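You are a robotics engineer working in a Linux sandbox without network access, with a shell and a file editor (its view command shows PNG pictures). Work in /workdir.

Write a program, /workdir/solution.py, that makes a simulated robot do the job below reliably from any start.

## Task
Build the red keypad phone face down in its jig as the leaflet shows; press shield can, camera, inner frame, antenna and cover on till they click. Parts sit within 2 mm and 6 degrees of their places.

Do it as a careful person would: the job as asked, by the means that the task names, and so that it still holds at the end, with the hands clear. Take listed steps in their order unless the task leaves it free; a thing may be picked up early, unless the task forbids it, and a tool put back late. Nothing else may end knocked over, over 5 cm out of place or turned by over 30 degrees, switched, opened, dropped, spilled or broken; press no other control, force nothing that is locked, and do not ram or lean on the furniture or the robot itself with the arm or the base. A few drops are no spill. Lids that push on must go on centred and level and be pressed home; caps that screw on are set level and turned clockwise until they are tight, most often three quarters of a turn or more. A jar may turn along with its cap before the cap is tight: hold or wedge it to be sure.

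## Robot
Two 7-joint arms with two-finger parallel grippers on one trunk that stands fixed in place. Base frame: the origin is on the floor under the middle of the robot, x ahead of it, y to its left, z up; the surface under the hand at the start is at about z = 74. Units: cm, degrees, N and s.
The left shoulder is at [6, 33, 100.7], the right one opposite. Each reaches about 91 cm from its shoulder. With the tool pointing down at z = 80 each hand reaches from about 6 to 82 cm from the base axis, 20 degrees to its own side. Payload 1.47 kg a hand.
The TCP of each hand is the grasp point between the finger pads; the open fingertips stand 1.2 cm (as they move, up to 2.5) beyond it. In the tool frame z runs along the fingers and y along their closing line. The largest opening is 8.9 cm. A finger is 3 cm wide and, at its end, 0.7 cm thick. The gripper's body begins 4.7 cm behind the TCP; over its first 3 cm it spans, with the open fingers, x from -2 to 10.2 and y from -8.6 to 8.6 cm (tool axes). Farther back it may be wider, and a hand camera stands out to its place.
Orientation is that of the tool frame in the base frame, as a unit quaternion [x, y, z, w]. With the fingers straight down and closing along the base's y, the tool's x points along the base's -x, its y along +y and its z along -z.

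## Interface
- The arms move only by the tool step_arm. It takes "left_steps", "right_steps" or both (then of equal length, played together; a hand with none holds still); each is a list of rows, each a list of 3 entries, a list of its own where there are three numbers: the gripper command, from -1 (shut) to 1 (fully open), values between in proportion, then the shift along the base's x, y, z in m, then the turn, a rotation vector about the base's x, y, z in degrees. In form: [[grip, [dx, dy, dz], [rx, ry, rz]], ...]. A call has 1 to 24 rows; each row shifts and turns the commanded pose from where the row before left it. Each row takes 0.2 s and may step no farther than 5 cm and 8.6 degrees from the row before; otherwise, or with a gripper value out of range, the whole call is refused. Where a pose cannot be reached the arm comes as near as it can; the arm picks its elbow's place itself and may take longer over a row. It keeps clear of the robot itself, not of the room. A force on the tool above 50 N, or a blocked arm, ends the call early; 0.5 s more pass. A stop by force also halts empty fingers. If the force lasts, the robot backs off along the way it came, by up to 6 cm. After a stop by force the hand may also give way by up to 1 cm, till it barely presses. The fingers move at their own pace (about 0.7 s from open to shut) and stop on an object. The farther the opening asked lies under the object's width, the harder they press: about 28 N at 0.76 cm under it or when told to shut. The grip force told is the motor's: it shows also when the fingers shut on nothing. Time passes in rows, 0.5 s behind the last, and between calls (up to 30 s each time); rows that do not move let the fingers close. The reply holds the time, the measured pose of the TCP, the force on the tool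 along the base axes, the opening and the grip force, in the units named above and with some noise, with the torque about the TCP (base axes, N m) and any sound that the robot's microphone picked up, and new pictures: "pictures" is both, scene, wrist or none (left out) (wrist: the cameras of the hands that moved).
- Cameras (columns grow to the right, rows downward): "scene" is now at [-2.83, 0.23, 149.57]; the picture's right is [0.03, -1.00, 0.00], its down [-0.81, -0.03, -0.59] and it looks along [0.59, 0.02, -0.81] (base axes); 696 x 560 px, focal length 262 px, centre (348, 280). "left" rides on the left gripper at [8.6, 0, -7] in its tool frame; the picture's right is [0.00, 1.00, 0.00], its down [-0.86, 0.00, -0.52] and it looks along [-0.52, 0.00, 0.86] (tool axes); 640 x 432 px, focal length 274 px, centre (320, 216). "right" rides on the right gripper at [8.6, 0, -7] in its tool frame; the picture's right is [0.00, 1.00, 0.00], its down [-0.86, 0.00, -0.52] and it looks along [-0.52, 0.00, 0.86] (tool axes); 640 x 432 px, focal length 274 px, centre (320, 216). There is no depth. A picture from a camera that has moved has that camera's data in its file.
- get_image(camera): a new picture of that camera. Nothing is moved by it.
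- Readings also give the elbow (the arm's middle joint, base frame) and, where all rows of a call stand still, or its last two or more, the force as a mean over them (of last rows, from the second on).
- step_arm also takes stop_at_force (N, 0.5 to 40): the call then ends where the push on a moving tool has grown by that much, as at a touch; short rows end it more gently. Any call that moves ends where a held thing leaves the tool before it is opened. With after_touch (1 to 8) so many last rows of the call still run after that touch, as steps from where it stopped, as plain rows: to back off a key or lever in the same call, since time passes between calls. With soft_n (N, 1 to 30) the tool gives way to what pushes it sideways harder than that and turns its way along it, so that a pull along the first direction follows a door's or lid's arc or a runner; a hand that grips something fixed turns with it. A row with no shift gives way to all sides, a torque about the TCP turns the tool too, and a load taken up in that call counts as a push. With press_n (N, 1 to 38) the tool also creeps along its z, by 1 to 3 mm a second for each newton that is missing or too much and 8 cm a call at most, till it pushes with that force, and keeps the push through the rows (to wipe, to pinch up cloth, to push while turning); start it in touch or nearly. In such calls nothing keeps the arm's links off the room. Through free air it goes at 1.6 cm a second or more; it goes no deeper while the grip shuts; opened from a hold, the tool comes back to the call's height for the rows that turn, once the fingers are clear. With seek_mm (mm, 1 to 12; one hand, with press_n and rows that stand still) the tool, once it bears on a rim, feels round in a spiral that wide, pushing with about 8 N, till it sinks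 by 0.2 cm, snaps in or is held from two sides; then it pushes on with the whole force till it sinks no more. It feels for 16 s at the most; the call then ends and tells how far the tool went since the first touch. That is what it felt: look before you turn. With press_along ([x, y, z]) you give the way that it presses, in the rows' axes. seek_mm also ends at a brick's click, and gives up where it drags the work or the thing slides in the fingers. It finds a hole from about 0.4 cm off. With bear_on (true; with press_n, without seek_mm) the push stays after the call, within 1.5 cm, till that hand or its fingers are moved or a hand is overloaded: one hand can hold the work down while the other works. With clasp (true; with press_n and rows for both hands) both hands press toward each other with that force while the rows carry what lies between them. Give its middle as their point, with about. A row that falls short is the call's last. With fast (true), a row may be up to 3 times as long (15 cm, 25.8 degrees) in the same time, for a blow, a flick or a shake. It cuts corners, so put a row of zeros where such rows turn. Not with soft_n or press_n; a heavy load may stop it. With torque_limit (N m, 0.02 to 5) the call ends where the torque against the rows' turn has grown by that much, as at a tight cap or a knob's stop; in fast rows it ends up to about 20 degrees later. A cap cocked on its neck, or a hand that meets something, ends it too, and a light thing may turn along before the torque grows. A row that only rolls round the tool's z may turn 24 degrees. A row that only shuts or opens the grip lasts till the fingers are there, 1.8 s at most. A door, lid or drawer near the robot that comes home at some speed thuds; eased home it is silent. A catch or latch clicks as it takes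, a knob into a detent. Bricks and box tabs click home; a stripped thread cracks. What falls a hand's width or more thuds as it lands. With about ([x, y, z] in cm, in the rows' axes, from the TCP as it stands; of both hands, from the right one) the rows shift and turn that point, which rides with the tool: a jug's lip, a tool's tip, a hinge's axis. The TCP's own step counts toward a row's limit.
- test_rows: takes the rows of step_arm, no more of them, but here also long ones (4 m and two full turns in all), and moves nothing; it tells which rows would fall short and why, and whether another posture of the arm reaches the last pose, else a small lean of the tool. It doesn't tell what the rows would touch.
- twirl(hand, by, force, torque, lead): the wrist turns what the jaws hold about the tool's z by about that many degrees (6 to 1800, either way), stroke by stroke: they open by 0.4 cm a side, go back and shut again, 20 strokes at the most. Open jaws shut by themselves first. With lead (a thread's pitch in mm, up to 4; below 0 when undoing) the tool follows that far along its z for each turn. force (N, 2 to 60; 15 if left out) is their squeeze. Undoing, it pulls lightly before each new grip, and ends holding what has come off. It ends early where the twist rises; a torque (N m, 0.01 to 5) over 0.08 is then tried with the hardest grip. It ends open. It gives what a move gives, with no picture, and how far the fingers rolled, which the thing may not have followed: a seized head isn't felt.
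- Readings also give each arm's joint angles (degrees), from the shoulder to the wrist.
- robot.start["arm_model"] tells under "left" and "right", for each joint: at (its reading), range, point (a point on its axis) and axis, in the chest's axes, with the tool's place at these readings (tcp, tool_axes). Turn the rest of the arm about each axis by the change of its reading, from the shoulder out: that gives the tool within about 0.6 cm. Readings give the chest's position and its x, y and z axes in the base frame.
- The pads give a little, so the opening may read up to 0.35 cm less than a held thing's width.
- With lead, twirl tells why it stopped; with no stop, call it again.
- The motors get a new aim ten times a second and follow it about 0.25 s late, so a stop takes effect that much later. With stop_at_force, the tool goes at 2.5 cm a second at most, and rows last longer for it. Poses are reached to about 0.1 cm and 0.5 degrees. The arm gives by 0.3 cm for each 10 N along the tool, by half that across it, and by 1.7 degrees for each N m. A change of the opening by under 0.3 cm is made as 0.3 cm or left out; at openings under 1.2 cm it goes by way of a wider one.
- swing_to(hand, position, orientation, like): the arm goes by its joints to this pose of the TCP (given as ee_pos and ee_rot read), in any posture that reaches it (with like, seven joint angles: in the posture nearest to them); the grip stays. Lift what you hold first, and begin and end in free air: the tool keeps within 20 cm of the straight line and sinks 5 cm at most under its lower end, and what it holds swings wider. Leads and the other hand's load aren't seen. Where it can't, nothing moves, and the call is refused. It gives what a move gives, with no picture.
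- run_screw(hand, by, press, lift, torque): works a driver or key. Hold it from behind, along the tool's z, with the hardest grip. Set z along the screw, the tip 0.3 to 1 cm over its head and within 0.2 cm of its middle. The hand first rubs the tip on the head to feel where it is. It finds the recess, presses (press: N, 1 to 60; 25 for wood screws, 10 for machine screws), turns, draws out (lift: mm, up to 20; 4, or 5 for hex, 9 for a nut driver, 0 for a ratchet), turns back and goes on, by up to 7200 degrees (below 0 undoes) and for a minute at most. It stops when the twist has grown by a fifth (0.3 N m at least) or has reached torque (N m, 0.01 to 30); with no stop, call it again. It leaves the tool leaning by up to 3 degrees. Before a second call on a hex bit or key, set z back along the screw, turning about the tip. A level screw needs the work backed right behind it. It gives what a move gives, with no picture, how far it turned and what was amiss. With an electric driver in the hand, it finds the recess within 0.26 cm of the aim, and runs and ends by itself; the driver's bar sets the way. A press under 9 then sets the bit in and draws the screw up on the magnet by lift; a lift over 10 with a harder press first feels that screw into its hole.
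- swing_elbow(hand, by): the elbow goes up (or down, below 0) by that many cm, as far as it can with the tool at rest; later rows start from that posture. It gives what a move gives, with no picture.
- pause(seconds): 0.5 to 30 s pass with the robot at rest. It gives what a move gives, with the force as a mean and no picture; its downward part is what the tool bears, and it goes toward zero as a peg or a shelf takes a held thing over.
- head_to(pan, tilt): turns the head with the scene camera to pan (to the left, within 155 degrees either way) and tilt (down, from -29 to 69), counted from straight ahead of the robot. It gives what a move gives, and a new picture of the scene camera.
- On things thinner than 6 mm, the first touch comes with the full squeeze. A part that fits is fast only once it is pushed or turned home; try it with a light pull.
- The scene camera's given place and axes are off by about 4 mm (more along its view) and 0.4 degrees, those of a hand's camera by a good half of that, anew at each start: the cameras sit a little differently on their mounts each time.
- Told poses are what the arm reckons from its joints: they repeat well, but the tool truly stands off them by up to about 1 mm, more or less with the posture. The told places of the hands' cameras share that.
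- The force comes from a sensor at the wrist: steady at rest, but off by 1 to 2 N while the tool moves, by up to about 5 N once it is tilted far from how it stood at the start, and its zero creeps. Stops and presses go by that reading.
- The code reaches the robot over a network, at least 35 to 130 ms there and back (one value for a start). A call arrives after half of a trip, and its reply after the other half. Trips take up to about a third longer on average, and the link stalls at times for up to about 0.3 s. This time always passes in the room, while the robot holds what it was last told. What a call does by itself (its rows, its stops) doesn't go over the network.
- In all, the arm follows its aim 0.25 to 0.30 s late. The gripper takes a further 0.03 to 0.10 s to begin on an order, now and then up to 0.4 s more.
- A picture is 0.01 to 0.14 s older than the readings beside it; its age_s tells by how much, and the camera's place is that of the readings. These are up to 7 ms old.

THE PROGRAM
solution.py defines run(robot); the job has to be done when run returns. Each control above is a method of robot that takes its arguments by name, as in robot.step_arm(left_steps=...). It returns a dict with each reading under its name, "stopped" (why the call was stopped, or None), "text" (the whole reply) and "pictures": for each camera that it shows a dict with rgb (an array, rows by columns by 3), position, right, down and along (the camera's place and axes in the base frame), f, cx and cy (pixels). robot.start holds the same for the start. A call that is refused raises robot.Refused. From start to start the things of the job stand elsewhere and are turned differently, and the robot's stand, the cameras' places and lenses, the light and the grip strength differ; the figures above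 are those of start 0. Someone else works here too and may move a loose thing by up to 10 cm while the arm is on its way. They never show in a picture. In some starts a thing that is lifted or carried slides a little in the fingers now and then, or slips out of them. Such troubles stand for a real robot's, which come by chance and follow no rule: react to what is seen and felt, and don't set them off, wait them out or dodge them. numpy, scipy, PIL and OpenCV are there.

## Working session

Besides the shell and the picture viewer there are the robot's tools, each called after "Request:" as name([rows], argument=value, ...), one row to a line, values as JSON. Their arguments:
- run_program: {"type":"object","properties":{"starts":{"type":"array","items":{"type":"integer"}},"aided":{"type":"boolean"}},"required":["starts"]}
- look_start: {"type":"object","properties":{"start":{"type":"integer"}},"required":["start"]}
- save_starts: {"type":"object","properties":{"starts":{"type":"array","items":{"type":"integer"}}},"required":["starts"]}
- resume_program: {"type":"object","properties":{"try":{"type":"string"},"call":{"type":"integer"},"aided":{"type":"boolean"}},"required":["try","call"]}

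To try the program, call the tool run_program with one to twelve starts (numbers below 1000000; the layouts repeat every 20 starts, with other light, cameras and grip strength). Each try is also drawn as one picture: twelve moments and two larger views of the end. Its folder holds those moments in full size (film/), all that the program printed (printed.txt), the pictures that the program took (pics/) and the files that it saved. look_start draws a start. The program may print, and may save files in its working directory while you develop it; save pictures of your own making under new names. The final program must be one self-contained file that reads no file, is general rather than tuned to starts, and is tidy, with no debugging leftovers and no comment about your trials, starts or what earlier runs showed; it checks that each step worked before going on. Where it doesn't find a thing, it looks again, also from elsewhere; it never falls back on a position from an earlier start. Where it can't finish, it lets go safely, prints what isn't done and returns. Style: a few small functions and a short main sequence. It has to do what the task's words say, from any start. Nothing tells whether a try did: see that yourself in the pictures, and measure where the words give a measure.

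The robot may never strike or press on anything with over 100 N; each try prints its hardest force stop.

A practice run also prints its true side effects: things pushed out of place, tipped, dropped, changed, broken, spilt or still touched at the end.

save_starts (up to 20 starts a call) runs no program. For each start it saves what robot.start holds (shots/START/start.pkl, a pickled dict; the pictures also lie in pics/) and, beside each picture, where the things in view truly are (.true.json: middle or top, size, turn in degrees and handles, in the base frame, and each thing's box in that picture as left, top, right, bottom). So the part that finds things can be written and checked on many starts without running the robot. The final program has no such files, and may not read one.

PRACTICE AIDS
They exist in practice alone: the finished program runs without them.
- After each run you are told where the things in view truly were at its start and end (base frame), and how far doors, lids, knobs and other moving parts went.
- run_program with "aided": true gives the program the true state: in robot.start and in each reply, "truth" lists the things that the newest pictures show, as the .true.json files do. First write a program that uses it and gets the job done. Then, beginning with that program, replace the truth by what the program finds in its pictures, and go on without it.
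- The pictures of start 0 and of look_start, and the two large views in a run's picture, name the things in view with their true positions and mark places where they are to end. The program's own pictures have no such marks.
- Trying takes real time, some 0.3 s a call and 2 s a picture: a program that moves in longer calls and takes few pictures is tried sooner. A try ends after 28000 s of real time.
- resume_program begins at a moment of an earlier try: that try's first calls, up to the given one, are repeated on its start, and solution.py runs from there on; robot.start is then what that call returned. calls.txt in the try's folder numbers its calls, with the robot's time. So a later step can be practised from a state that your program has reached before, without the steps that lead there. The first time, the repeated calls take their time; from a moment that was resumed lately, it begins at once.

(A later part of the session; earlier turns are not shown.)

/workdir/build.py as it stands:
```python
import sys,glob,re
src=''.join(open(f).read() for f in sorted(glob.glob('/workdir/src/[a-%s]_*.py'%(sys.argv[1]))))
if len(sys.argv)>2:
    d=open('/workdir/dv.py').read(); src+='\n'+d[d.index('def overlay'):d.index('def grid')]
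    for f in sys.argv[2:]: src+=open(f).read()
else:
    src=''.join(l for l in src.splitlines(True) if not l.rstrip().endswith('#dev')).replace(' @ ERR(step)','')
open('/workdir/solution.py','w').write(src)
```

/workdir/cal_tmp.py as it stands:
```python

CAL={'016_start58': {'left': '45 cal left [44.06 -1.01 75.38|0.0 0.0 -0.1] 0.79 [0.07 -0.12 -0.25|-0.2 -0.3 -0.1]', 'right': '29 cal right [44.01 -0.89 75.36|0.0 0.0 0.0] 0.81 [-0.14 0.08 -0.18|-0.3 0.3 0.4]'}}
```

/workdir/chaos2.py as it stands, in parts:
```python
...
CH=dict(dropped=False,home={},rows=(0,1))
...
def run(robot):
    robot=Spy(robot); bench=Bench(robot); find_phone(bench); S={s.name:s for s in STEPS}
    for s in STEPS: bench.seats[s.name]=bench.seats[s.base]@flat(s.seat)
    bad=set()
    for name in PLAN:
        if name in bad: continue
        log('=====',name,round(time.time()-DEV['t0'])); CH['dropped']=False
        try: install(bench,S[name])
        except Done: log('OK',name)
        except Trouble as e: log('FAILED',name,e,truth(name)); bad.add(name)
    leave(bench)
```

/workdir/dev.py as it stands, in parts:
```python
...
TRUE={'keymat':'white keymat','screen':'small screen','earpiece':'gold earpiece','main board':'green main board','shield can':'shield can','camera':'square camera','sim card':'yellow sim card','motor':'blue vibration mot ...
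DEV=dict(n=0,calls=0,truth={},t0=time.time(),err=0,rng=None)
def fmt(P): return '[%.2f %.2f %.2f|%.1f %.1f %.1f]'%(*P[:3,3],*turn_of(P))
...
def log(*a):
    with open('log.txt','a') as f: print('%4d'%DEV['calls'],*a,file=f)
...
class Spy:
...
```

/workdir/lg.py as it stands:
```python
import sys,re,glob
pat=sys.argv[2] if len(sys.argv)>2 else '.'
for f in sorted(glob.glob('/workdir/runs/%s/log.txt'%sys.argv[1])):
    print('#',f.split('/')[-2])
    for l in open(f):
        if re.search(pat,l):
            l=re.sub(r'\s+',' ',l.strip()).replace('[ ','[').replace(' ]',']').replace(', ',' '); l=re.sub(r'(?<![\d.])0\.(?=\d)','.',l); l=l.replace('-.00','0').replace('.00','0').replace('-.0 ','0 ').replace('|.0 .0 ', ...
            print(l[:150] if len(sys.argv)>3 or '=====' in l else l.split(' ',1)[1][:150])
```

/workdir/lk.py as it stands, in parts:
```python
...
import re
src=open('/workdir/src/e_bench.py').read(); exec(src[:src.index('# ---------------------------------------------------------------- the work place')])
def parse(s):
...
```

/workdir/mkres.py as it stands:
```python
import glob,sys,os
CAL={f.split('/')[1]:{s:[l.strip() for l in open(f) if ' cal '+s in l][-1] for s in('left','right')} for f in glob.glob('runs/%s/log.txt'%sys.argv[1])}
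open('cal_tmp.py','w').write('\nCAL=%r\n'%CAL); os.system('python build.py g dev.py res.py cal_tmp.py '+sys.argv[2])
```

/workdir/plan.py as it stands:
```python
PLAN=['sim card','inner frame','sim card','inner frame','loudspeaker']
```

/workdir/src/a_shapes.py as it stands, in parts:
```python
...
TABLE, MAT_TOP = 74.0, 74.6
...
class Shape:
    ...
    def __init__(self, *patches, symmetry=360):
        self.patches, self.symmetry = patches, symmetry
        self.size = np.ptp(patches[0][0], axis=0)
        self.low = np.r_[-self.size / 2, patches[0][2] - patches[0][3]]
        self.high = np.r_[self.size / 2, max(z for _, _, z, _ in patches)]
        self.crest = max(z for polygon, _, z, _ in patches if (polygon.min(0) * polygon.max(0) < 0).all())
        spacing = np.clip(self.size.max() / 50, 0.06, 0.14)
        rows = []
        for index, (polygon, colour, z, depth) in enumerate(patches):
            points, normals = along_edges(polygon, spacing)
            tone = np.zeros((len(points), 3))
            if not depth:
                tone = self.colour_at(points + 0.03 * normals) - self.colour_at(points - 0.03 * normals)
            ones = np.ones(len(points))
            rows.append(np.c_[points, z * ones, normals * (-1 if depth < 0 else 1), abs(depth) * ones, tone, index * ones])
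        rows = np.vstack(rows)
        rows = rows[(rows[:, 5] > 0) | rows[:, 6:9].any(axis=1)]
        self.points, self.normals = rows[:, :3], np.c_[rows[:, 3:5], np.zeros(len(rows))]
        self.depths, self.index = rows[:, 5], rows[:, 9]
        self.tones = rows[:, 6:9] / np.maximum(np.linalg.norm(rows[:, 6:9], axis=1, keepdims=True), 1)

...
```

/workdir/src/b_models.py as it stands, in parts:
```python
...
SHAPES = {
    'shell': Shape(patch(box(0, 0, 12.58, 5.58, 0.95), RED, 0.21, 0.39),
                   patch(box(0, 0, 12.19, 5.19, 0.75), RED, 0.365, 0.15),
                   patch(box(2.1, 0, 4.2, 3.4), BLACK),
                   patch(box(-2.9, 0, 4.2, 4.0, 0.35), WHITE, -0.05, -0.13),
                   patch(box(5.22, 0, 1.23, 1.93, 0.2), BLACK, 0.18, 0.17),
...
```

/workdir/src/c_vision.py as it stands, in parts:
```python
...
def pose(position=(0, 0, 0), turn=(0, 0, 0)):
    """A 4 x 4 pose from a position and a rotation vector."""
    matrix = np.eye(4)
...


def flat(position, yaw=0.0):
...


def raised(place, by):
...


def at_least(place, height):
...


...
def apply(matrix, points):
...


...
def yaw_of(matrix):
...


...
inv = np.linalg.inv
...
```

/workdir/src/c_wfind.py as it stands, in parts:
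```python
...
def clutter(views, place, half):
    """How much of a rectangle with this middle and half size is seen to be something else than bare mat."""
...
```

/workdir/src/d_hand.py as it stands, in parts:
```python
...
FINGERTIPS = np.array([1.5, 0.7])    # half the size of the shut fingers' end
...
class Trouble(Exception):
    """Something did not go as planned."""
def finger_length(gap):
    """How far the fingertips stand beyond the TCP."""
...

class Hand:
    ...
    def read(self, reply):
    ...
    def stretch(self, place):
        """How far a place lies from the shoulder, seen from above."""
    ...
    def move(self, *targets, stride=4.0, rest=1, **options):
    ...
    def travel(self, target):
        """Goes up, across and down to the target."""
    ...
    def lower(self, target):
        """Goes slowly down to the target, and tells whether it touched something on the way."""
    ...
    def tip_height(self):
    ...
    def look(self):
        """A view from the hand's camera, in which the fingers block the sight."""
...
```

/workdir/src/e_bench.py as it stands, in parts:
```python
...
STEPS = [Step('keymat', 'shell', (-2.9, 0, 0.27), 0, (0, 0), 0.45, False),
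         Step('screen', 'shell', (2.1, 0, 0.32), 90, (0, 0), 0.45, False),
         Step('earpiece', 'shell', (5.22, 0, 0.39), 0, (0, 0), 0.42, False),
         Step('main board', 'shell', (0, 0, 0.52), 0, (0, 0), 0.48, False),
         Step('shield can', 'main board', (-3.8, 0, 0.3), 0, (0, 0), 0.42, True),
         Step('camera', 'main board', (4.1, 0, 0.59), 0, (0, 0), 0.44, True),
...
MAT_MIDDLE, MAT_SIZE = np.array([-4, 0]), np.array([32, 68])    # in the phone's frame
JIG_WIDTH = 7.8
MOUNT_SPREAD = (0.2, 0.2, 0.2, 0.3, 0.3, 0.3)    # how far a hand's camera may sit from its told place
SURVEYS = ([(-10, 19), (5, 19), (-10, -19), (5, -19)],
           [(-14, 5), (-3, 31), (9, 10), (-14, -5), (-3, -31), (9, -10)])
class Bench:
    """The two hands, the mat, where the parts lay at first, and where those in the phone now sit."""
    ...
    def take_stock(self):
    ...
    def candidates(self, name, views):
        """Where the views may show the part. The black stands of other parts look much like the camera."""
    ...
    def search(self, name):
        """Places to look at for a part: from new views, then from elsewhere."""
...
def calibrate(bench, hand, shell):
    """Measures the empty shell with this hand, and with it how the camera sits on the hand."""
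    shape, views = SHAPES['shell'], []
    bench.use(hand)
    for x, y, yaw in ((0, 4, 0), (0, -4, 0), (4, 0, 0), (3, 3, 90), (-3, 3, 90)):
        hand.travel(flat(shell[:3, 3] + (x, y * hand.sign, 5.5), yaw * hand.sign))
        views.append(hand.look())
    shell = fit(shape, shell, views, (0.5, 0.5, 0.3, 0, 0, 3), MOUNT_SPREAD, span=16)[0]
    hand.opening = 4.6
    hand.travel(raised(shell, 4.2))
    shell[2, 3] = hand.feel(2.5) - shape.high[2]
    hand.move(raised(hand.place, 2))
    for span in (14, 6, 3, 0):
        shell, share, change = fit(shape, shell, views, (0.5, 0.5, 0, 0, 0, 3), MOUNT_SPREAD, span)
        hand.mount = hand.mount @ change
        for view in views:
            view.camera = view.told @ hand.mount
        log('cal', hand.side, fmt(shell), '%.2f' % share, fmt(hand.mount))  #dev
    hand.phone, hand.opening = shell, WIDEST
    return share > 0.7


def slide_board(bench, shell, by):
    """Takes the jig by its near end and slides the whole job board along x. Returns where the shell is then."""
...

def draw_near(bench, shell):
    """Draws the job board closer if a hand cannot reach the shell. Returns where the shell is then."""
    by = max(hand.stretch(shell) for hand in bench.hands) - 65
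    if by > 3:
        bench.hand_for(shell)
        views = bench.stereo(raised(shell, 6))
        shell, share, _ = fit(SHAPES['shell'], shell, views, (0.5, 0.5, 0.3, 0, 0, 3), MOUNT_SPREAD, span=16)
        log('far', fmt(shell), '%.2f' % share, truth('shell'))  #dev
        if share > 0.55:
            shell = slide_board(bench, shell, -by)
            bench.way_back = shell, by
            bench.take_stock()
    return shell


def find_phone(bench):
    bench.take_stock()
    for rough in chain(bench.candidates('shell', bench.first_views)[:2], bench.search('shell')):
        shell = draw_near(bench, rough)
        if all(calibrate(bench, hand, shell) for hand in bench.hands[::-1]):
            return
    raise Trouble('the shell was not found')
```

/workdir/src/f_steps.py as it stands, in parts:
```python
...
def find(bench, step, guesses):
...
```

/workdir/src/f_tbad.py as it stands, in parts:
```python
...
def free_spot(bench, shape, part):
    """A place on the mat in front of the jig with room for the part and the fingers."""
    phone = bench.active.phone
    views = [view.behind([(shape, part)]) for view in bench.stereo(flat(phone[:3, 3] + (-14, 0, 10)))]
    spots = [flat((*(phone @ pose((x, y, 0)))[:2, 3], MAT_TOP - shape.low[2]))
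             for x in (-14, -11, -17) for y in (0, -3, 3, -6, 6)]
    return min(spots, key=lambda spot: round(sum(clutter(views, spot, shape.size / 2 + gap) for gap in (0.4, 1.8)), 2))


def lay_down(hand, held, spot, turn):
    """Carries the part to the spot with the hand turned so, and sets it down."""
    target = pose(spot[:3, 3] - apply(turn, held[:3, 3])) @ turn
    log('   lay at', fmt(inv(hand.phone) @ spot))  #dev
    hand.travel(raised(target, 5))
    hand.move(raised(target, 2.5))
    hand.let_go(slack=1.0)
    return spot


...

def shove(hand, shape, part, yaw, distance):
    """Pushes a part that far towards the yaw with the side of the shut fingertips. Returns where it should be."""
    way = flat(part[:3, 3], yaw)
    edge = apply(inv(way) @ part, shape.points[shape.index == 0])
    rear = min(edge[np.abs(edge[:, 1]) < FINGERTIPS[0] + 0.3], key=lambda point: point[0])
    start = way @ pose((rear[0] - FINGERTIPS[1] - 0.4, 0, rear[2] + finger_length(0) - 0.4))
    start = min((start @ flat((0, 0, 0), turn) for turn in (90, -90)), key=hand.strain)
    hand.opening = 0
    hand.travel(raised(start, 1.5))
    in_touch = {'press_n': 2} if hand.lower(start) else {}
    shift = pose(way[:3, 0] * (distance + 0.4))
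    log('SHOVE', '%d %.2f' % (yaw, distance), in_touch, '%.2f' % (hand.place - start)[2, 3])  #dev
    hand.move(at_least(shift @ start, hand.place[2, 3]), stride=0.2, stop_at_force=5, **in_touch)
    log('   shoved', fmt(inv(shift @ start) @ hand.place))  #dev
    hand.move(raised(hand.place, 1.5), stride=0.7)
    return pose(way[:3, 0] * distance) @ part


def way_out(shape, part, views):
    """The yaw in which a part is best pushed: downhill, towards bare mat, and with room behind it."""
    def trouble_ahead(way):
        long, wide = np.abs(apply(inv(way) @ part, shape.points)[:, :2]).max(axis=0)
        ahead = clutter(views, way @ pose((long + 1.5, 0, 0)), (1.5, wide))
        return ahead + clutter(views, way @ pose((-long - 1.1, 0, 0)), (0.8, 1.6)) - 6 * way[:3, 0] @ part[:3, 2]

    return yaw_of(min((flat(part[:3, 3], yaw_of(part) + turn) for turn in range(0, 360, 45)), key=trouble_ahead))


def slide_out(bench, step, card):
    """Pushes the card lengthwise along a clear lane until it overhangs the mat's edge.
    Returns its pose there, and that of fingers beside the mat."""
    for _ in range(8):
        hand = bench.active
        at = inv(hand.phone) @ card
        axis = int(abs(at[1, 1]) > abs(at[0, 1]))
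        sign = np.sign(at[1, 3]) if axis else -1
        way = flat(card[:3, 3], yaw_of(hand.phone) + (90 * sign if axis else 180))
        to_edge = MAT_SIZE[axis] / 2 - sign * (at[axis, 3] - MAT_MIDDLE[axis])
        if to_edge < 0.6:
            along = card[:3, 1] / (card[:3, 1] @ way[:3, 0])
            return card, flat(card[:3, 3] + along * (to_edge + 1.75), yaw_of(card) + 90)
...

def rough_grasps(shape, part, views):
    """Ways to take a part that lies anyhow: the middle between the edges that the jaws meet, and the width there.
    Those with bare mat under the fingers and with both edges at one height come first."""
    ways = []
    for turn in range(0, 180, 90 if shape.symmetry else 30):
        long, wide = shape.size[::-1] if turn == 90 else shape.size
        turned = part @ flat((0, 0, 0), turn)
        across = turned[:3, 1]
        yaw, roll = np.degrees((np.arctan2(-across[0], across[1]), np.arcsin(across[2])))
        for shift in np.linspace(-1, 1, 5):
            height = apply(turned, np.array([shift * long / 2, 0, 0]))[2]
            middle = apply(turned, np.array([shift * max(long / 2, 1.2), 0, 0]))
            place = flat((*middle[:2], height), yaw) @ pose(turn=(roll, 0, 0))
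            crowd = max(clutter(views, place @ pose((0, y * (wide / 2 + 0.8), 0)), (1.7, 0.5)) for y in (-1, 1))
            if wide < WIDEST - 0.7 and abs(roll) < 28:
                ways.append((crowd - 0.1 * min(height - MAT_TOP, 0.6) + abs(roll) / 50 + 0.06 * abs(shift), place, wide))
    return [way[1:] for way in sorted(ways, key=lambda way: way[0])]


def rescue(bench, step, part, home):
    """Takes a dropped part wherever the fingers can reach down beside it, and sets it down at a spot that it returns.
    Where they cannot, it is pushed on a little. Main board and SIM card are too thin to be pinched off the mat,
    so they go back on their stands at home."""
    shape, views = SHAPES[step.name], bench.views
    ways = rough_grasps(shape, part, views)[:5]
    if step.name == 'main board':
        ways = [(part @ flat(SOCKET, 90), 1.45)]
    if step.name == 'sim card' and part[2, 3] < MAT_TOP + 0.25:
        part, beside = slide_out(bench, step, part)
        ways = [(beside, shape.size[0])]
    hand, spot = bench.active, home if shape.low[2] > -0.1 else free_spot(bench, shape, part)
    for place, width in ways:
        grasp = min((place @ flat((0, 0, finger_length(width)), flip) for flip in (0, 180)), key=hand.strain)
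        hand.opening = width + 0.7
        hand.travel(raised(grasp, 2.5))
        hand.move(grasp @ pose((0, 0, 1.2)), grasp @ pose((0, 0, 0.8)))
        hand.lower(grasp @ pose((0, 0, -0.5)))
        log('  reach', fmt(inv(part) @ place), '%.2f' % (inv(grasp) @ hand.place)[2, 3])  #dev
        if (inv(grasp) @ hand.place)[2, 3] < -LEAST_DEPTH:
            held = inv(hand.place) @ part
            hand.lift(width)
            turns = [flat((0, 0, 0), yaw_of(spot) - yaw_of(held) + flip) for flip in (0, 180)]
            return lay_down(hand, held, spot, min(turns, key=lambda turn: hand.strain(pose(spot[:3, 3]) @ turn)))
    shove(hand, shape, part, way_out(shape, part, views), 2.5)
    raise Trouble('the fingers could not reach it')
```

```bash
cd /workdir && python lg.py '040_start3' . 1 | awk '/FAILED sim/,0' | cut -c1-120; python lg.py '040_start5' . 1 | grep -v " cal " | awk 'NR<24' | cut -c1-120;  python lg.py '040_start5' . 1 | awk '/FAILED sim/,0' | grep -v "gap" | cut -c1-120
```

```text
780 FAILED sim card it could not be put in T[36.8 -12.8 74.6] y3 t0 [74.6 74.7]
780 ===== inner frame 1721
786 found left [48.11 14.43 75.04|-.2 -.1 -11.9] t0 .96 T[48.1 14.4 75.0] y-12 t0 [74.6 75.4]
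799 gap 5.07 5.10
801 DROP 3/8 hand [.09 .05]
801 TROUBLE dropped
811 found left [48.59 9.66 75.54|-11.4 .0 -.0] t11 .90 T[48.6 9.6 75.5] y0 t11 [74.6 76.3]
818 reach [6.05 0 0|.0 0 .0] 1.38
821 reach [3.02 0 0|.0 0 .0] -.45
825 gap 5.07 5.10
826 lay at [-110 -60 -.30|.1]
835 found left [33.09 -2.06 75.86|-11.0 -4.0 1.5] t11 .94 T[33.0 -2.1 75.8] y1 t12 [74.6 77.1]
846 gap 5.07 5.10
847 lay at [4.06 10.52 -.31|-.2 0 -11.6]
852 OK inner frame
852 ===== loudspeaker 1864
858 found right [41.99 -6.30 75.69|.0] t0 .75 T[42.0 -6.5 75.5] y0 t0 [75.3 75.7]
869 gap 1.99 1.92
871 DROP 2/8 hand [-2.08 -2.1]
871 TROUBLE dropped
881 found right [43.19 -2.36 75.03|.0] t0 .81 T[43.3 -2.5 74.8] y-1 t0 [74.6 75.0]
888 reach [0 0 0|.0] -.44
892 gap 1.99 1.92
893 lay at [-140 0 -.31|-.3]
904 found left [30.09 4.19 75.02|.0] t0 .90 T[30.1 4.2 74.8] y-1 t0 [74.6 75.0]
906 TOUCHED [.03 .06 -.02|-.1 0 .2]
919 gap 1.99 1.92
920 lay at [-2.03 -10.34 .32|.1]
925 OK loudspeaker
# 040_start5
45 ===== sim card 104
51 found right [49.50 -25.01 75.42|.2] t0 .93 T[49.5 -25.0 75.3] y0 t0 [75.3 75.4]
62 gap 2.48 2.50
64 DROP 3/12 hand [2.8 -7.28]
64 TROUBLE dropped
74 found right [54.45 -20.49 74.69|.2] t0 10 T[54.4 -20.4 74.6] y0 t0 [74.6 74.7]
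76 SHOVE -89 100 {'press_n': 2} .24
77 shoved [.01 9.37 .26|.2 0 .1]
82 found right [54.77 -30.37 74.28|.1] t0 .02 T[54.4 -21.2 74.6] y1 t0 [74.6 74.7]
82 MOVED [54.45 -30.49 74.69|.2] [54.21 -21.51 75.02|.0]
86 found right [54.45 -21.29 74.69|.8] t0 10 T[54.4 -21.2 74.6] y1 t0 [74.6 74.7]
88 SHOVE -89 100 {'press_n': 2} .27
89 shoved [-.06 8.94 .25|0 .0 -.3]
94 found right [54.92 -31.08 74.39|.0] t0 .01 T[54.5 -22.3 74.6] y2 t0 [74.6 74.7]
94 MOVED [54.46 -31.29 74.69|.8] [54.33 -22.55 75.02|.0]
98 found right [54.49 -22.30 74.70|2.0] t0 10 T[54.5 -22.3 74.6] y2 t0 [74.6 74.7]
100 SHOVE -89 100 {'press_n': 2} .25
101 shoved [.02 9.97 .25|.2 0 .2]
106 found right [54.84 -32.07 74.65|0 0 -178.2] t0 .01 T[54.5 -22.3 74.6] y2 t0 [74.6 74.7]
106 MOVED [54.50 -32.30 74.70|2.0] [54.33 -22.61 75.02|.0]
110 found right [54.49 -22.34 74.69|1.5] t0 10 T[54.5 -22.3 74.6] y2 t0 [74.6 74.7]
112 SHOVE -89 100 {'press_n': 2} .25
918 FAILED sim card it could not be put in T[54.5 -25.3 74.6] y1 t0 [74.6 74.7]
918 ===== inner frame 1828
922 found right [59.56 3.99 75.01|-.2 -.3 -.0] t0 .85 T[59.5 4.0 75.0] y0 t0 [74.6 75.4]
936 DROP 4/10 hand [2.26 -2.39]
936 TROUBLE dropped
946 found right [62.80 -8.29 76.02|7.6 2.2 -1.2] t7 .85 T[62.8 -8.2 76.0] y-1 t8 [75.0 76.9]
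953 reach [6.05 0 0|0 -2.2 -.0] 1.33
956 reach [3.02 0 0|0 -2.2 -.0] -.43
961 lay at [-110 -60 -.26|-.0]
970 found right [48.13 -12.02 75.88|-11.0 -4.1 .8] t11 .89 T[48.1 -12.0 75.8] y0 t12 [74.6 77.1]
983 lay at [.52 10.01 -.32|-.2 -.3 -.1]
988 OK inner frame
988 ===== inner frame 1967
992 found right [59.56 3.97 74.92|.0 -.5 -.7] t0 .82 T[59.5 4.0 75.0] y0 t0 [74.6 75.4]
1006 DROP 5/10 hand [.01 -.07]
1006 TROUBLE dropped
1016 found right [63.50 -11.42 75.53|11.9 0 .2] t11 .89 T[63.5 -11.3 75.5] y0 t11 [74.6 76.3]
1023 reach [6.05 0 0|0 .1 -.0] 1.34
1026 reach [3.02 0 0|0 .1 -.0] -.45
1031 lay at [-110 -60 -.26|-.0]
1040 found right [48.01 -12.04 75.89|-11.0 -4.0 .9] t11 .88 T[48.0 -12.0 75.8] y0 t12 [74.6 77.1]
1057 lay at [.52 10.01 -.32|-.2 -.3 -.1]
1062 OK inner frame
1062 ===== loudspeaker 2100
1066 found right [57.10 -16.52 75.69|.0] t0 .85 T[57.0 -16.5 75.5] y0 t0 [75.3 75.7]
1082 DROP 2/8 hand [-2.03 -2.24]
1082 TROUBLE dropped
1092 found right [58.21 -12.52 74.97|.0] t0 .92 T[58.1 -12.5 74.8] y0 t0 [74.6 75.0]
1099 reach [0 0 0|.0] -.42
1104 lay at [-110 0 -.28|-.0]
1113 found right [48.04 -6.03 74.96|.0] t0 .91 T[48.0 -6.0 74.8] y0 t0 [74.6 75.0]
1115 TOUCHED [0 -.03 -.01|-.1 0 .0]
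1126 lay at [-1.96 -10.50 .35|-.0]
1131 OK loudspeaker
```

```bash
cd /workdir && cat > res.py <<'E'

import re
def restore(robot,run,upto,side):
    def parse(s):
        v=[float(x) for x in re.findall(r'-?\d+\.\d+',s)]; return pose(v[:3],v[3:6])
    b=Bench(robot); hands=b.hands
    for h in hands:
        l=CAL[run][h.side].split('['); h.phone=parse(l[1]); h.mount=parse(l[2]); h.opening=h.gap
    b.active=hands[side=='right']; b.mat=hands[0].phone[:3,3]-(4,0,0); b.first_places={}; b.first_views=[]
    for s in STEPS:
        if s.name==upto: return b,s
        b.seats[s.name]=b.seats[s.base]@flat(s.seat)
E
cat > expE.py <<'E'

def run(robot):
    robot=Spy(robot); bench,step=restore(robot,'040_start5','sim card','right'); hand=bench.active
    card=flat((54.45,-20.49,74.69))
    for mode in range(4):
        card=find(bench,step,[card])
        start=flat((card[0,3],card[1,3]+2.35,MAT_TOP+finger_length(0)-.3))
        hand.opening=0; hand.travel(raised(start,1.5)); hand.lower(start); r=hand.move(hand.place,rest=2); log('touch',r['right_force'],'%.2f'%hand.tip_height())
        r=hand.move(hand.place,rest=3,press_n=2); log('pressed',r['right_force'],'%.2f'%hand.tip_height())
        opt=[dict(press_n=2),dict(press_n=2,stop_at_force=5),dict(press_n=2,stop_at_force=8),dict(press_n=1,stop_at_force=5)][mode]
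        for k in range(2):
            p=hand.place; r=hand.move(pose((0,-1.8,0))@p,stride=.2,**opt); log(opt,(hand.place-p)[:3,3],r['right_force'],r['stopped'])
        hand.move(raised(hand.place,1.5)); card=pose((0,-3,0))@card
    find(bench,step,[card])
E
python mkres.py 040_start5 expE.py
```

```text
(no output)
```

Request:
resume_program(try="040_start5", call=74, aided=true)

```text
start 5: the program ran to its end; ended at 224 s after 60 calls; force stops 0; side effects: none; picture: runs/041_start5/film.png
truly, at the start (base frame, cm): gold earpiece middle [57.0, -24.5, 75.5], turned -90.0 degrees; small screen middle [46.0, 12.5, 75.5], turned -90.0 degrees; white keymat middle [48.0, -16.5, 75.5], turned -90.0 degrees; green main board middle [59.5, 12.5, 75.5], turned -90.0 degrees; blue vibration motor middle [64.0, -24.5, 75.6], turned -90.0 degrees; yellow sim card middle [49.5, -25.0, 75.3], turned -90.0 degrees; round loudspeaker middle [57.0, -16.5, 75.5], turned -90.0 degrees; white battery pack middle [46.0, 4.0, 75.5], turned -90.0 degrees; shield can middle [64.0, -16.5, 75.2], turned -90.0 degrees; square camera middle [43.3, -6.2, 75.0], turned 83.0 degrees; grey inner frame middle [59.5, 4.0, 75.0], turned -90.0 degrees; orange antenna middle [64.0, -32.0, 75.5], turned -90.0 degrees; red battery cover middle [63.8, 28.5, 75.3], turned -179.0 degrees; blue job board middle [55.0, -6.0, 75.9], turned -90.0 degrees; red face shell middle [59.0, -6.0, 75.9], turned -90.0 degrees
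truly, at the end (base frame, cm): gold earpiece middle [57.0, -24.5, 75.5], turned -90.0 degrees; small screen middle [46.0, 12.5, 75.5], turned -90.0 degrees; white keymat middle [48.0, -16.5, 75.5], turned -90.0 degrees; green main board middle [59.5, 12.5, 75.5], turned -90.0 degrees; blue vibration motor middle [64.0, -24.5, 75.6], turned -90.0 degrees; yellow sim card middle [54.4, -22.7, 74.6], turned -96.0 degrees; round loudspeaker middle [57.0, -16.5, 75.5], turned -90.0 degrees; white battery pack middle [46.0, 4.0, 75.5], turned -90.0 degrees; shield can middle [64.0, -16.5, 75.2], turned -90.0 degrees; square camera middle [43.3, -6.2, 75.0], turned 83.0 degrees; grey inner frame middle [59.5, 4.0, 75.0], turned -90.0 degrees; orange antenna middle [64.0, -32.0, 75.5], turned -90.0 degrees; red battery cover middle [63.8, 28.5, 75.3], turned -179.0 degrees; blue job board middle [55.0, -6.0, 75.9], turned -90.0 degrees; red face shell middle [59.0, -6.0, 75.9], turned -90.0 degrees; keypad phone leaflet middle [85.5, -10.4, 87.3], turned -97.0 degrees
```

```bash
cd /workdir && python lg.py '041_start5' . 1 | cut -c1-220; grep -h -A3 "PUSH" runs/035*/log.txt | cut -c1-150 | head -24
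```

```text
# 041_start5
4 found right [54.47 -20.48 74.69|.2] t0 .99 T[54.4 -20.4 74.6] y0 t0 [74.6 74.7]
7 touch [-.3 -.1 .4] 74.56
8 pressed [-.9 -.3 2.7] 74.55
9 {'press_n': 2} [-.04 -1.86 0.] [-.4 -.3 .2] None
10 {'press_n': 2} [.04 -1.78 .08] [-.4 .1 .8] None
15 found right [54.38 -22.40 74.69|-5.8] t0 10 T[54.4 -22.4 74.6] y-6 t0 [74.6 74.7]
18 touch [-.2 -.3 .3] 74.55
19 pressed [-1.1 -.5 2.5] 74.54
20 {'press_n': 2 'stop_at_force': 5} [.01 -.28 0.] [-.8 -.9 1.4] stopped in row 4 (right hand): the force on the tool changed by as much as was asked;
21 {'press_n': 2 'stop_at_force': 5} [-.04 -1.81 .09] [-.2 -.3 .8] None
26 found right [54.60 -25.05 74.68|-6.4] t0 .06 T[54.4 -22.5 74.6] y-6 t0 [74.6 74.7]
26 MOVED [54.38 -25.40 74.69|-5.8] [54.22 -22.77 75.02|-10.0]
30 found right [54.39 -22.49 74.69|-5.9] t0 10 T[54.4 -22.5 74.6] y-6 t0 [74.6 74.7]
33 touch [-.6 -.3 .3] 74.57
34 pressed [-1.1 -.7 2.9] 74.56
35 {'press_n': 2 'stop_at_force': 8} [-.01 -1.81 .07] [-1.2 .4 2.7] None
36 {'press_n': 2 'stop_at_force': 8} [0. -1.79 -.01] [-.4 .3 2.4] None
41 found right [54.21 -25.10 74.61|-5.6] t0 .06 T[54.4 -22.6 74.6] y-6 t0 [74.6 74.7]
41 MOVED [54.39 -25.49 74.69|-5.9] [54.33 -22.79 75.02|-10.0]
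45 found right [54.42 -22.63 74.65|-6.0] t0 10 T[54.4 -22.6 74.6] y-6 t0 [74.6 74.7]
48 touch [-.1 -.3 .5] 74.56
49 pressed [-1.0 -.4 2.8] 74.55
50 {'press_n': 1 'stop_at_force': 5} [-.03 -1.81 .09] [.2 .1 .2] None
51 {'press_n': 1 'stop_at_force': 5} [.01 -1.82 -.02] [.0 .1 1.8] None
56 found right [54.70 -25.25 74.67|-6.0] t0 .06 T[54.4 -22.7 74.6] y-6 t0 [74.6 74.7]
56 MOVED [54.42 -25.63 74.65|-6.0] [54.31 -22.93 75.02|-10.0]
60 found right [54.40 -22.72 74.72|-5.9] t0 10 T[54.4 -22.7 74.6] y-6 t0 [74.6 74.7]
 108 PUSH -2 0.2 2 felt 74.55 tip 74.55 [0.1, 1.7, 2.3]
 113 lies [42.33 -6.26 74.68|0.0 0.0 7.7] 1.00 T[42.4, -6.3, 74.6] y8 t0 [74.6, 74.7]
 117 PUSH 2 0.5 2 felt 74.55 tip 74.64 [-0.1, 0.0, 0.6]
 122 lies [42.34 -6.23 74.69|0.0 0.0 7.9] 1.00 T[42.4, -6.3, 74.6] y8 t0 [74.6, 74.7]
 127 PUSH -2 0.2 0 felt 74.54 tip 74.56 [0.1, -0.1, 0.0]
 132 lies [42.61 -8.23 74.66|0.0 0.0 10.8] 1.00 T[42.6, -8.3, 74.6] y11 t0 [74.6, 74.7]
--
 107 PUSH -2 0.2 2 felt 74.58 tip 74.58 [0.0, 0.2, 1.0]
 112 lies [47.21 -6.55 74.82|0.0 0.0 3.8] 0.81 T[47.1, -6.5, 74.7] y4 t0 [74.6, 74.9]
 116 PUSH 2 0.5 2 felt 74.58 tip 74.58 [-0.9, -0.7, 1.6]
 121 lies [47.04 -4.51 74.85|0.0 0.0 3.6] 0.79 T[47.0, -4.5, 74.7] y3 t0 [74.6, 74.9]
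 126 PUSH -2 0.2 0 felt 74.57 tip 74.86 [0.5, 2.8, 5.1]
 131 lies [47.17 -5.56 74.82|0.0 0.0 3.6] 0.80 T[47.1, -5.6, 74.7] y4 t0 [74.6, 74.9]
 141 PINCH shield can 0 tip 74.59 74.58 F 2.7 | 0.39/74.56/3/2 0.00/74.55/3/0 0.00/74.55/4/8 0.00/74.55/4/27
 143   lifted gap 0.00 None T[47.1, -5.6, 77.1] y3 t0 [77.0, 77.3]
```

```bash
cd /workdir && cat > expE.py <<'E'

def where(hand,name='sim card'):
    hand.move(raised(hand.place,1.5),stride=.7); hand.opening=6; hand.move(at_least(hand.place,81)); hand.look(); t=DEV['truth'][TRUE[name]]
    return flat((*t['centre'][:2],74.68),(t['yaw']+270)%360-180)
def run(robot):
    robot=Spy(robot); bench,step=restore(robot,'040_start5','sim card','right'); hand=bench.active
    card=where(hand); s=1
    for face,stride,force in [(f,st,fo) for f in ('outer','narrow','pad') for st,fo in ((.2,6),(.1,3),(.1,6),(.05,4))]:
        s=-1 if card[1,3]>-21 else 1
        hand.opening=4 if face=='pad' else 0
        back={'outer':1.25+.7+.4,'narrow':1.25+1.5+.4,'pad':1.25+.4-2}[face]
        start=flat((card[0,3],card[1,3]-s*back,MAT_TOP+finger_length(hand.opening)-.3),-90 if face=='narrow' else 0)
        hand.travel(raised(start,1.5)); hand.lower(start); r=hand.move(hand.place,rest=3,press_n=force); t0=hand.tip_height()
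        p=hand.place; r=hand.move(pose((0,s*3.4,0))@p,stride=stride,press_n=force); t1=hand.tip_height()
        new=where(hand); log(face,stride,force,'tip %.2f %.2f'%(t0,t1),r['right_force'],fmt(inv(card)@new)); card=new
E
python mkres.py 040_start5 expE.py
```

```text
(no output)
```

Request:
resume_program(try="040_start5", call=74, aided=true)

```text
start 5: the program ran to its end; ended at 352 s after 99 calls; force stops 0; side effects: none; picture: runs/042_start5/film.png
truly, at the start (base frame, cm): gold earpiece middle [57.0, -24.5, 75.5], turned -90.0 degrees; small screen middle [46.0, 12.5, 75.5], turned -90.0 degrees; white keymat middle [48.0, -16.5, 75.5], turned -90.0 degrees; green main board middle [59.5, 12.5, 75.5], turned -90.0 degrees; blue vibration motor middle [64.0, -24.5, 75.6], turned -90.0 degrees; yellow sim card middle [49.5, -25.0, 75.3], turned -90.0 degrees; round loudspeaker middle [57.0, -16.5, 75.5], turned -90.0 degrees; white battery pack middle [46.0, 4.0, 75.5], turned -90.0 degrees; shield can middle [64.0, -16.5, 75.2], turned -90.0 degrees; square camera middle [43.3, -6.2, 75.0], turned 83.0 degrees; grey inner frame middle [59.5, 4.0, 75.0], turned -90.0 degrees; orange antenna middle [64.0, -32.0, 75.5], turned -90.0 degrees; red battery cover middle [63.8, 28.5, 75.3], turned -179.0 degrees; blue job board middle [55.0, -6.0, 75.9], turned -90.0 degrees; red face shell middle [59.0, -6.0, 75.9], turned -90.0 degrees
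truly, at the end (base frame, cm): gold earpiece middle [57.0, -24.5, 75.5], turned -90.0 degrees; small screen middle [46.0, 12.5, 75.5], turned -90.0 degrees; white keymat middle [48.0, -16.5, 75.5], turned -90.0 degrees; green main board middle [59.5, 12.6, 75.5], turned -90.0 degrees; yellow sim card middle [54.6, -20.8, 74.6], turned -92.0 degrees; round loudspeaker middle [57.3, -16.4, 75.5], turned -90.0 degrees; white battery pack middle [46.0, 4.0, 75.5], turned -90.0 degrees; shield can middle [64.0, -16.4, 75.2], turned -90.0 degrees; grey inner frame middle [59.5, 4.1, 75.0], turned -90.0 degrees; orange antenna middle [64.0, -31.9, 75.5], turned -90.0 degrees; red battery cover middle [63.8, 28.5, 75.3], turned -179.0 degrees; blue job board middle [55.0, -6.0, 75.9], turned -90.0 degrees; red face shell middle [59.0, -5.9, 75.9], turned -90.0 degrees; keypad phone leaflet middle [85.5, -10.4, 87.3], turned -97.0 degrees; white usb lead middle [63.7, 55.3, 74.2]; white wide usb plug middle [61.6, 64.8, 74.4], turned 0.0 degrees
```

```bash
cd /workdir && python lg.py '042_start5' . 1 | cut -c1-220
```

```text
# 042_start5
10 outer .2 6 tip 74.54 74.54 [-.1 4.6 6.0] [0 -2.80 0|-5.0]
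18 outer .1 3 tip 74.53 74.63 [-.2 -1.8 3.0] [-.02 .20 0|.0]
26 outer .1 6 tip 74.53 74.63 [-.1 -3.1 5.2] [-.03 .30 0|1.0]
35 outer .05 4 tip 74.55 74.63 [-.9 -2.4 4.5] [-.02 .30 0|1.0]
42 narrow .2 6 tip 74.55 74.55 [-1.2 -2.5 6.5] [.03 3.21 0|3.0]
50 narrow .1 3 tip 74.54 74.53 [.5 1.9 2.9] [0 -3.10 0|.0]
58 narrow .1 6 tip 74.53 74.55 [-.4 -.7 5.8] [0 3.30 0|.0]
67 narrow .05 4 tip 74.53 74.54 [.1 .6 3.4] [0 -30 0|.0]
74 pad .2 6 tip 74.53 74.57 [-1.1 -2.9 6.8] [0 .20 0|-1.0]
82 pad .1 3 tip 74.53 74.58 [-.6 -1.7 4.2] [-.01 .30 0|.0]
90 pad .1 6 tip 74.52 74.57 [.3 -2.7 4.9] [-.01 .30 0|.0]
99 pad .05 4 tip 74.53 74.60 [.0 -2.0 3.5] [-.01 .40 0|-1.0]
```

```bash
cd /workdir && cat > ed.py <<'E'
def sub(p,a,b):
    s=open(p).read(); assert s.count(a)==1,(p,a,s.count(a)); open(p,'w').write(s.replace(a,b))
def between(p,a,b,new):
    s=open(p).read(); i=s.index(a); j=s.index(b,i) if b else len(s); open(p,'w').write(s[:i]+new+s[j:])
E
python - <<'E'
from ed import *
p='src/f_tbad.py'
between(p,'def shove','def rough_grasps','''def shove(hand, shape, part, yaw, distance):
    """Pushes a part that far towards the yaw with the narrow side of the shut fingertips, which has a sharp edge.
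    Returns where the part should be then."""
    way = flat(part[:3, 3], yaw)
    edge = apply(inv(way) @ part, shape.points[shape.index == 0])
    rear = min(edge[np.abs(edge[:, 1]) < FINGERTIPS[1] + 0.2], key=lambda point: point[0])
    start = way @ pose((rear[0] - FINGERTIPS[0] - 0.5, 0, rear[2] + finger_length(0) - 0.4))
    hand.opening = 0
    hand.travel(raised(min(start, start @ flat((0, 0, 0), 180), key=hand.strain), 1.5))
    touched, push = hand.lower(raised(hand.place, -1.5)), {'stop_at_force': 4}
    if touched and shape.is_thin:
        hand.move(hand.place, rest=3, press_n=3)
        push = {'stop_at_force': 8, 'press_n': 3}
    elif touched:
        hand.move(raised(hand.place, 0.1))
    goal = pose(np.r_[(start - hand.place)[:2, 3], 0] + way[:3, 0] * (distance + 0.4)) @ hand.place
    log('SHOVE', '%d %.2f' % (yaw, distance), touched, '%.2f' % (hand.place - start)[2, 3])  #dev
    hand.move(goal, stride=0.2, **push)
    log('   shoved', fmt(inv(goal) @ hand.place))  #dev
    hand.move(raised(hand.place, 1.5), stride=0.7)
    return pose(way[:3, 0] * distance) @ part


def way_out(shape, part, views):
    """The yaw in which a part is best pushed: downhill, towards bare mat, and with room behind it."""
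    def hindrance(way):
        long, wide = np.abs(apply(inv(way) @ part, shape.points)[:, :2]).max(axis=0)
        ahead = clutter(views, way @ pose((long + 1.5, 0, 0)), (1.5, wide))
        return ahead + clutter(views, way @ pose((-long - 2, 0, 0)), FINGERTIPS) - 6 * way[:3, 0] @ part[:3, 2]

    return yaw_of(min((flat(part[:3, 3], yaw_of(part) + turn) for turn in range(0, 360, 45)), key=hindrance))


def clear_lane(views, way, length):
    """How far to the left of the way a lane lies that is clear, and that the card can be pushed into."""
    def hindrance(aside):
        lane = clutter(views, way @ pose((length / 2 - 2.6, aside, 0)), (length / 2 + 2.2, 1.5)) * (length + 4)
        access = clutter(views, way @ pose((0, aside / 2 - 1.7 * np.sign(aside), 0)), (1.4, abs(aside) / 2 + 2.5))
        return lane + (access * (abs(aside) + 5) + 0.2 + 0.01 * abs(aside) if aside else 0)

    return min(np.arange(-6, 6.1, 0.5), key=hindrance)


def slide_out(bench, step, card):
    """Pushes the card lengthwise until it overhangs the mat's edge.
    Returns its pose there, and that of fingers beside the mat."""
    for _ in range(9):
        hand = bench.active
        at = inv(hand.phone) @ card
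        axis = int(abs(at[1, 1]) > abs(at[0, 1]))
        sign = np.sign(at[1, 3]) if axis else -1
        way = flat(card[:3, 3], yaw_of(hand.phone) + (90 * sign if axis else 180))
        to_edge = MAT_SIZE[axis] / 2 - sign * (at[axis, 3] - MAT_MIDDLE[axis])
        log('   to edge %.2f' % to_edge)  #dev
        if to_edge < 0.5:
            along = card[:3, 1] / (card[:3, 1] @ way[:3, 0])
            return card, flat(card[:3, 3] + along * (to_edge + 1.75), yaw_of(card) + 90)
        aside = clear_lane(bench.views + bench.first_views, way, to_edge)
        if aside:
            push = yaw_of(way) + 90 * np.sign(aside), abs(aside)
        else:
            push = yaw_of(way), to_edge - 0.3 if to_edge < 2.5 else min(to_edge - 1.5, 9)
        card = find(bench, step, [shove(hand, SHAPES[step.name], card, *push)])
    raise Trouble("it could not be slid to the mat's edge")


''')
sub(p,"home if shape.low[2] > -0.1 else","home if shape.is_thin else")
between(p,"    spots = [flat((*(phone","\n\n\ndef lay_down","""    spots = [flat((*(phone @ pose((x, y, 0)))[:2, 3], MAT_TOP - shape.low[2]))
             for x in (-13.8, -11, -17) for y in (0, -3, 3, -6, 6)]
    return min(spots, key=lambda spot: round(10 * clutter(views, spot, shape.size / 2 + 0.1)
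                                             + clutter(views, spot, shape.size / 2 + 1.8), 2))""")
sub('src/a_shapes.py',"        self.crest =","        self.is_thin = self.low[2] > -0.1\n        self.crest =")
p='src/e_bench.py'
between(p,'def draw_near',None,'''def find_phone(bench):
    """Measures the shell with both hands. If the farther one cannot reach it, the job board is first drawn near."""
    bench.take_stock()
    for shell in chain(bench.candidates('shell', bench.first_views)[:2], bench.search('shell')):
        near, far = sorted(bench.hands, key=lambda hand: hand.stretch(shell))
        if not calibrate(bench, near, shell):
            continue
        too_far = far.stretch(near.phone) - 65
        if too_far > 3:
            bench.way_back = slide_board(bench, near.phone, -too_far), too_far
            bench.take_stock()
            calibrate(bench, near, bench.way_back[0])
        if calibrate(bench, far, near.phone):
            return
    raise Trouble('the shell was not found')
''')
sub(p,"(0.5, 0.5, 0.3, 0, 0, 3), MOUNT_SPREAD, span=16)","(0.5, 0.5, 0.3, 0, 0, 3), play, span=16)")
sub(p,"MOUNT_SPREAD, span)","play, span)")
sub(p,"MOUNT_SPREAD = (0.2, 0.2, 0.2, 0.3, 0.3, 0.3)    # how far a hand's camera may sit from its told place\n","")
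sub(p,"    shape, views = SHAPES['shell'], []\n","    shape, play, views = SHAPES['shell'], (0.2, 0.2, 0.2, 0.3, 0.3, 0.3), []\n")
sub('src/f_tbad.py',"""    ways = rough_grasps(shape, part, views)[:5]
""","""    ways = rough_grasps(shape, part, views)[:5]
""")
E
sed -i 's/^    for name in PLAN:/    for name in PLAN:/; s/    robot=Spy(robot); bench=Bench(robot); find_phone(bench); S=/    robot=Spy(robot); bench=Bench(robot); find_phone(bench); S=/' chaos2.py
python - <<'E'
from ed import *
sub('chaos2.py',"def run(robot):","_rescue=rescue\ndef rescue(*a):\n    CH['n']+=1\n    if CH['n']>4: raise Done\n    return _rescue(*a)\ndef run(robot):")
sub('chaos2.py',"CH['dropped']=False\n","CH['dropped']=False; CH['n']=0\n")
sub('chaos2.py',"except Done: log('OK',name)","except Done:\n            log('OK' if CH['n']<5 else 'FAILED',name)\n            if CH['n']>4: bad.add(name)")
E
echo "PLAN=['sim card','sim card','sim card']" > plan.py; python build.py g dev.py chaos2.py plan.py && python -c "import solution"
```

```text
(no output)
```

Request:
run_program(starts=[17,3], aided=true)

```text
start 17: the program crashed; ended at 324 s after 170 calls; force stops 0; side effects: none; picture: runs/043_start17/film.png
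truly, at the start (base frame, cm): gold earpiece middle [67.0, -24.5, 75.5], turned -90.0 degrees; small screen middle [56.0, 12.5, 75.5], turned -90.0 degrees; white keymat middle [58.0, -16.5, 75.5], turned -90.0 degrees; green main board middle [69.5, 12.5, 75.5], turned -90.0 degrees; blue vibration motor middle [74.0, -24.5, 75.6], turned -90.0 degrees; yellow sim card middle [59.5, -25.0, 75.3], turned -90.0 degrees; round loudspeaker middle [67.0, -16.5, 75.5], turned -90.0 degrees; white battery pack middle [56.0, 4.0, 75.5], turned -90.0 degrees; shield can middle [74.0, -16.5, 75.2], turned -90.0 degrees; square camera middle [53.6, -10.8, 75.0], turned -165.0 degrees; grey inner frame middle [69.5, 4.0, 75.0], turned -90.0 degrees; orange antenna middle [74.0, -32.0, 75.5], turned -90.0 degrees; red battery cover middle [60.8, 24.7, 75.4], turned 131.0 degrees; blue job board middle [65.0, -6.0, 75.9], turned -90.0 degrees; red face shell middle [69.0, -6.0, 75.9], turned -90.0 degrees
truly, at the end (base frame, cm): gold earpiece middle [58.3, -24.7, 75.5], turned -90.0 degrees; small screen middle [47.4, 12.3, 75.5], turned -91.0 degrees; white keymat middle [49.2, -16.7, 75.5], turned -90.0 degrees; green main board middle [60.9, 12.3, 75.5], turned -90.0 degrees; yellow sim card middle [51.0, -25.3, 75.3], turned -90.0 degrees; round loudspeaker middle [58.2, -16.7, 75.5], turned -90.0 degrees; white battery pack middle [47.3, 3.8, 75.5], turned -90.0 degrees; shield can middle [65.3, -16.8, 75.2], turned -90.0 degrees; square camera middle [44.8, -11.0, 75.0], turned -166.0 degrees; grey inner frame middle [60.8, 3.8, 75.0], turned -90.0 degrees; orange antenna middle [65.4, -32.2, 75.5], turned -89.0 degrees; red battery cover middle [52.6, 24.6,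 75.4], turned 130.0 degrees; red face shell middle [60.3, -6.2, 75.9], turned -90.0 degrees; blue job board middle [56.3, -6.2, 75.9], turned -90.0 degrees; keypad phone leaflet middle [93.9, 1.1, 87.3], turned -93.0 degrees
Traceback (most recent call last):
  File "solution.py", line 1302, in run
    robot=Spy(robot); bench=Bench(robot); find_phone(bench); S={s.name:s for s in STEPS}
                                          ~~~~~~~~~~^^^^^^^
  File "solution.py", line 783, in find_phone
    raise Trouble('the shell was not found')
<run_path>.Trouble: the shell was not found

start 3: the program ran to its end; ended at 1895 s after 999 calls; force stops 2, the hardest at 50 N; side effects: none; picture: runs/043_start3/film.png
truly, at the start (base frame, cm): gold earpiece middle [42.0, -14.5, 75.5], turned -90.0 degrees; small screen middle [31.0, 22.5, 75.5], turned -90.0 degrees; white keymat middle [33.0, -6.5, 75.5], turned -90.0 degrees; green main board middle [44.5, 22.5, 75.5], turned -90.0 degrees; blue vibration motor middle [49.0, -14.5, 75.6], turned -90.0 degrees; yellow sim card middle [34.5, -15.0, 75.3], turned -90.0 degrees; round loudspeaker middle [42.0, -6.5, 75.5], turned -90.0 degrees; white battery pack middle [31.0, 14.0, 75.5], turned -90.0 degrees; shield can middle [49.0, -6.5, 75.2], turned -90.0 degrees; square camera middle [53.6, -9.6, 75.0], turned -133.0 degrees; grey inner frame middle [48.1, 14.5, 75.0], turned -102.0 degrees; orange antenna middle [49.0, -22.0, 75.5], turned -90.0 degrees; red battery cover middle [51.6, 36.4, 75.4], turned 138.0 degrees; red face shell middle [44.0, 4.0, 75.9], turned -90.0 degrees; blue job board middle [40.0, 4.0, 75.9], turned -90.0 degrees; keypad phone leaflet middle [70.9, -0.2, 87.3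], turned -94.0 degrees
truly, at the end (base frame, cm): small screen middle [30.9, 22.5, 75.5], turned -90.0 degrees; white keymat middle [32.9, -6.5, 75.5], turned -90.0 degrees; green main board middle [44.4, 22.5, 75.5], turned -90.0 degrees; blue vibration motor middle [48.9, -14.5, 75.6], turned -90.0 degrees; yellow sim card middle [57.4, -4.8, 74.0], turned 0.0 degrees; round loudspeaker middle [41.9, -6.5, 75.5], turned -90.0 degrees; white battery pack middle [30.9, 14.0, 75.5], turned -90.0 degrees; shield can middle [48.9, -6.5, 75.2], turned -90.0 degrees; square camera middle [53.5, -9.6, 75.0], turned -133.0 degrees; grey inner frame middle [48.0, 14.5, 75.0], turned -102.0 degrees; red battery cover middle [51.6, 36.4, 75.4], turned 138.0 degrees; white usb lead middle [48.7, 65.3, 74.2]; white wide usb plug middle [46.6, 74.8, 74.4], turned 0.0 degrees; white small usb plug middle [50.8, 74.7, 74.4], turned 0.0 degrees
sim card: dropped
sim card: dropped
sim card: the hand could not get there
sim card: it could not be slid to the mat's edge
sim card: it was not found
sim card: it could not be slid to the mat's edge
```

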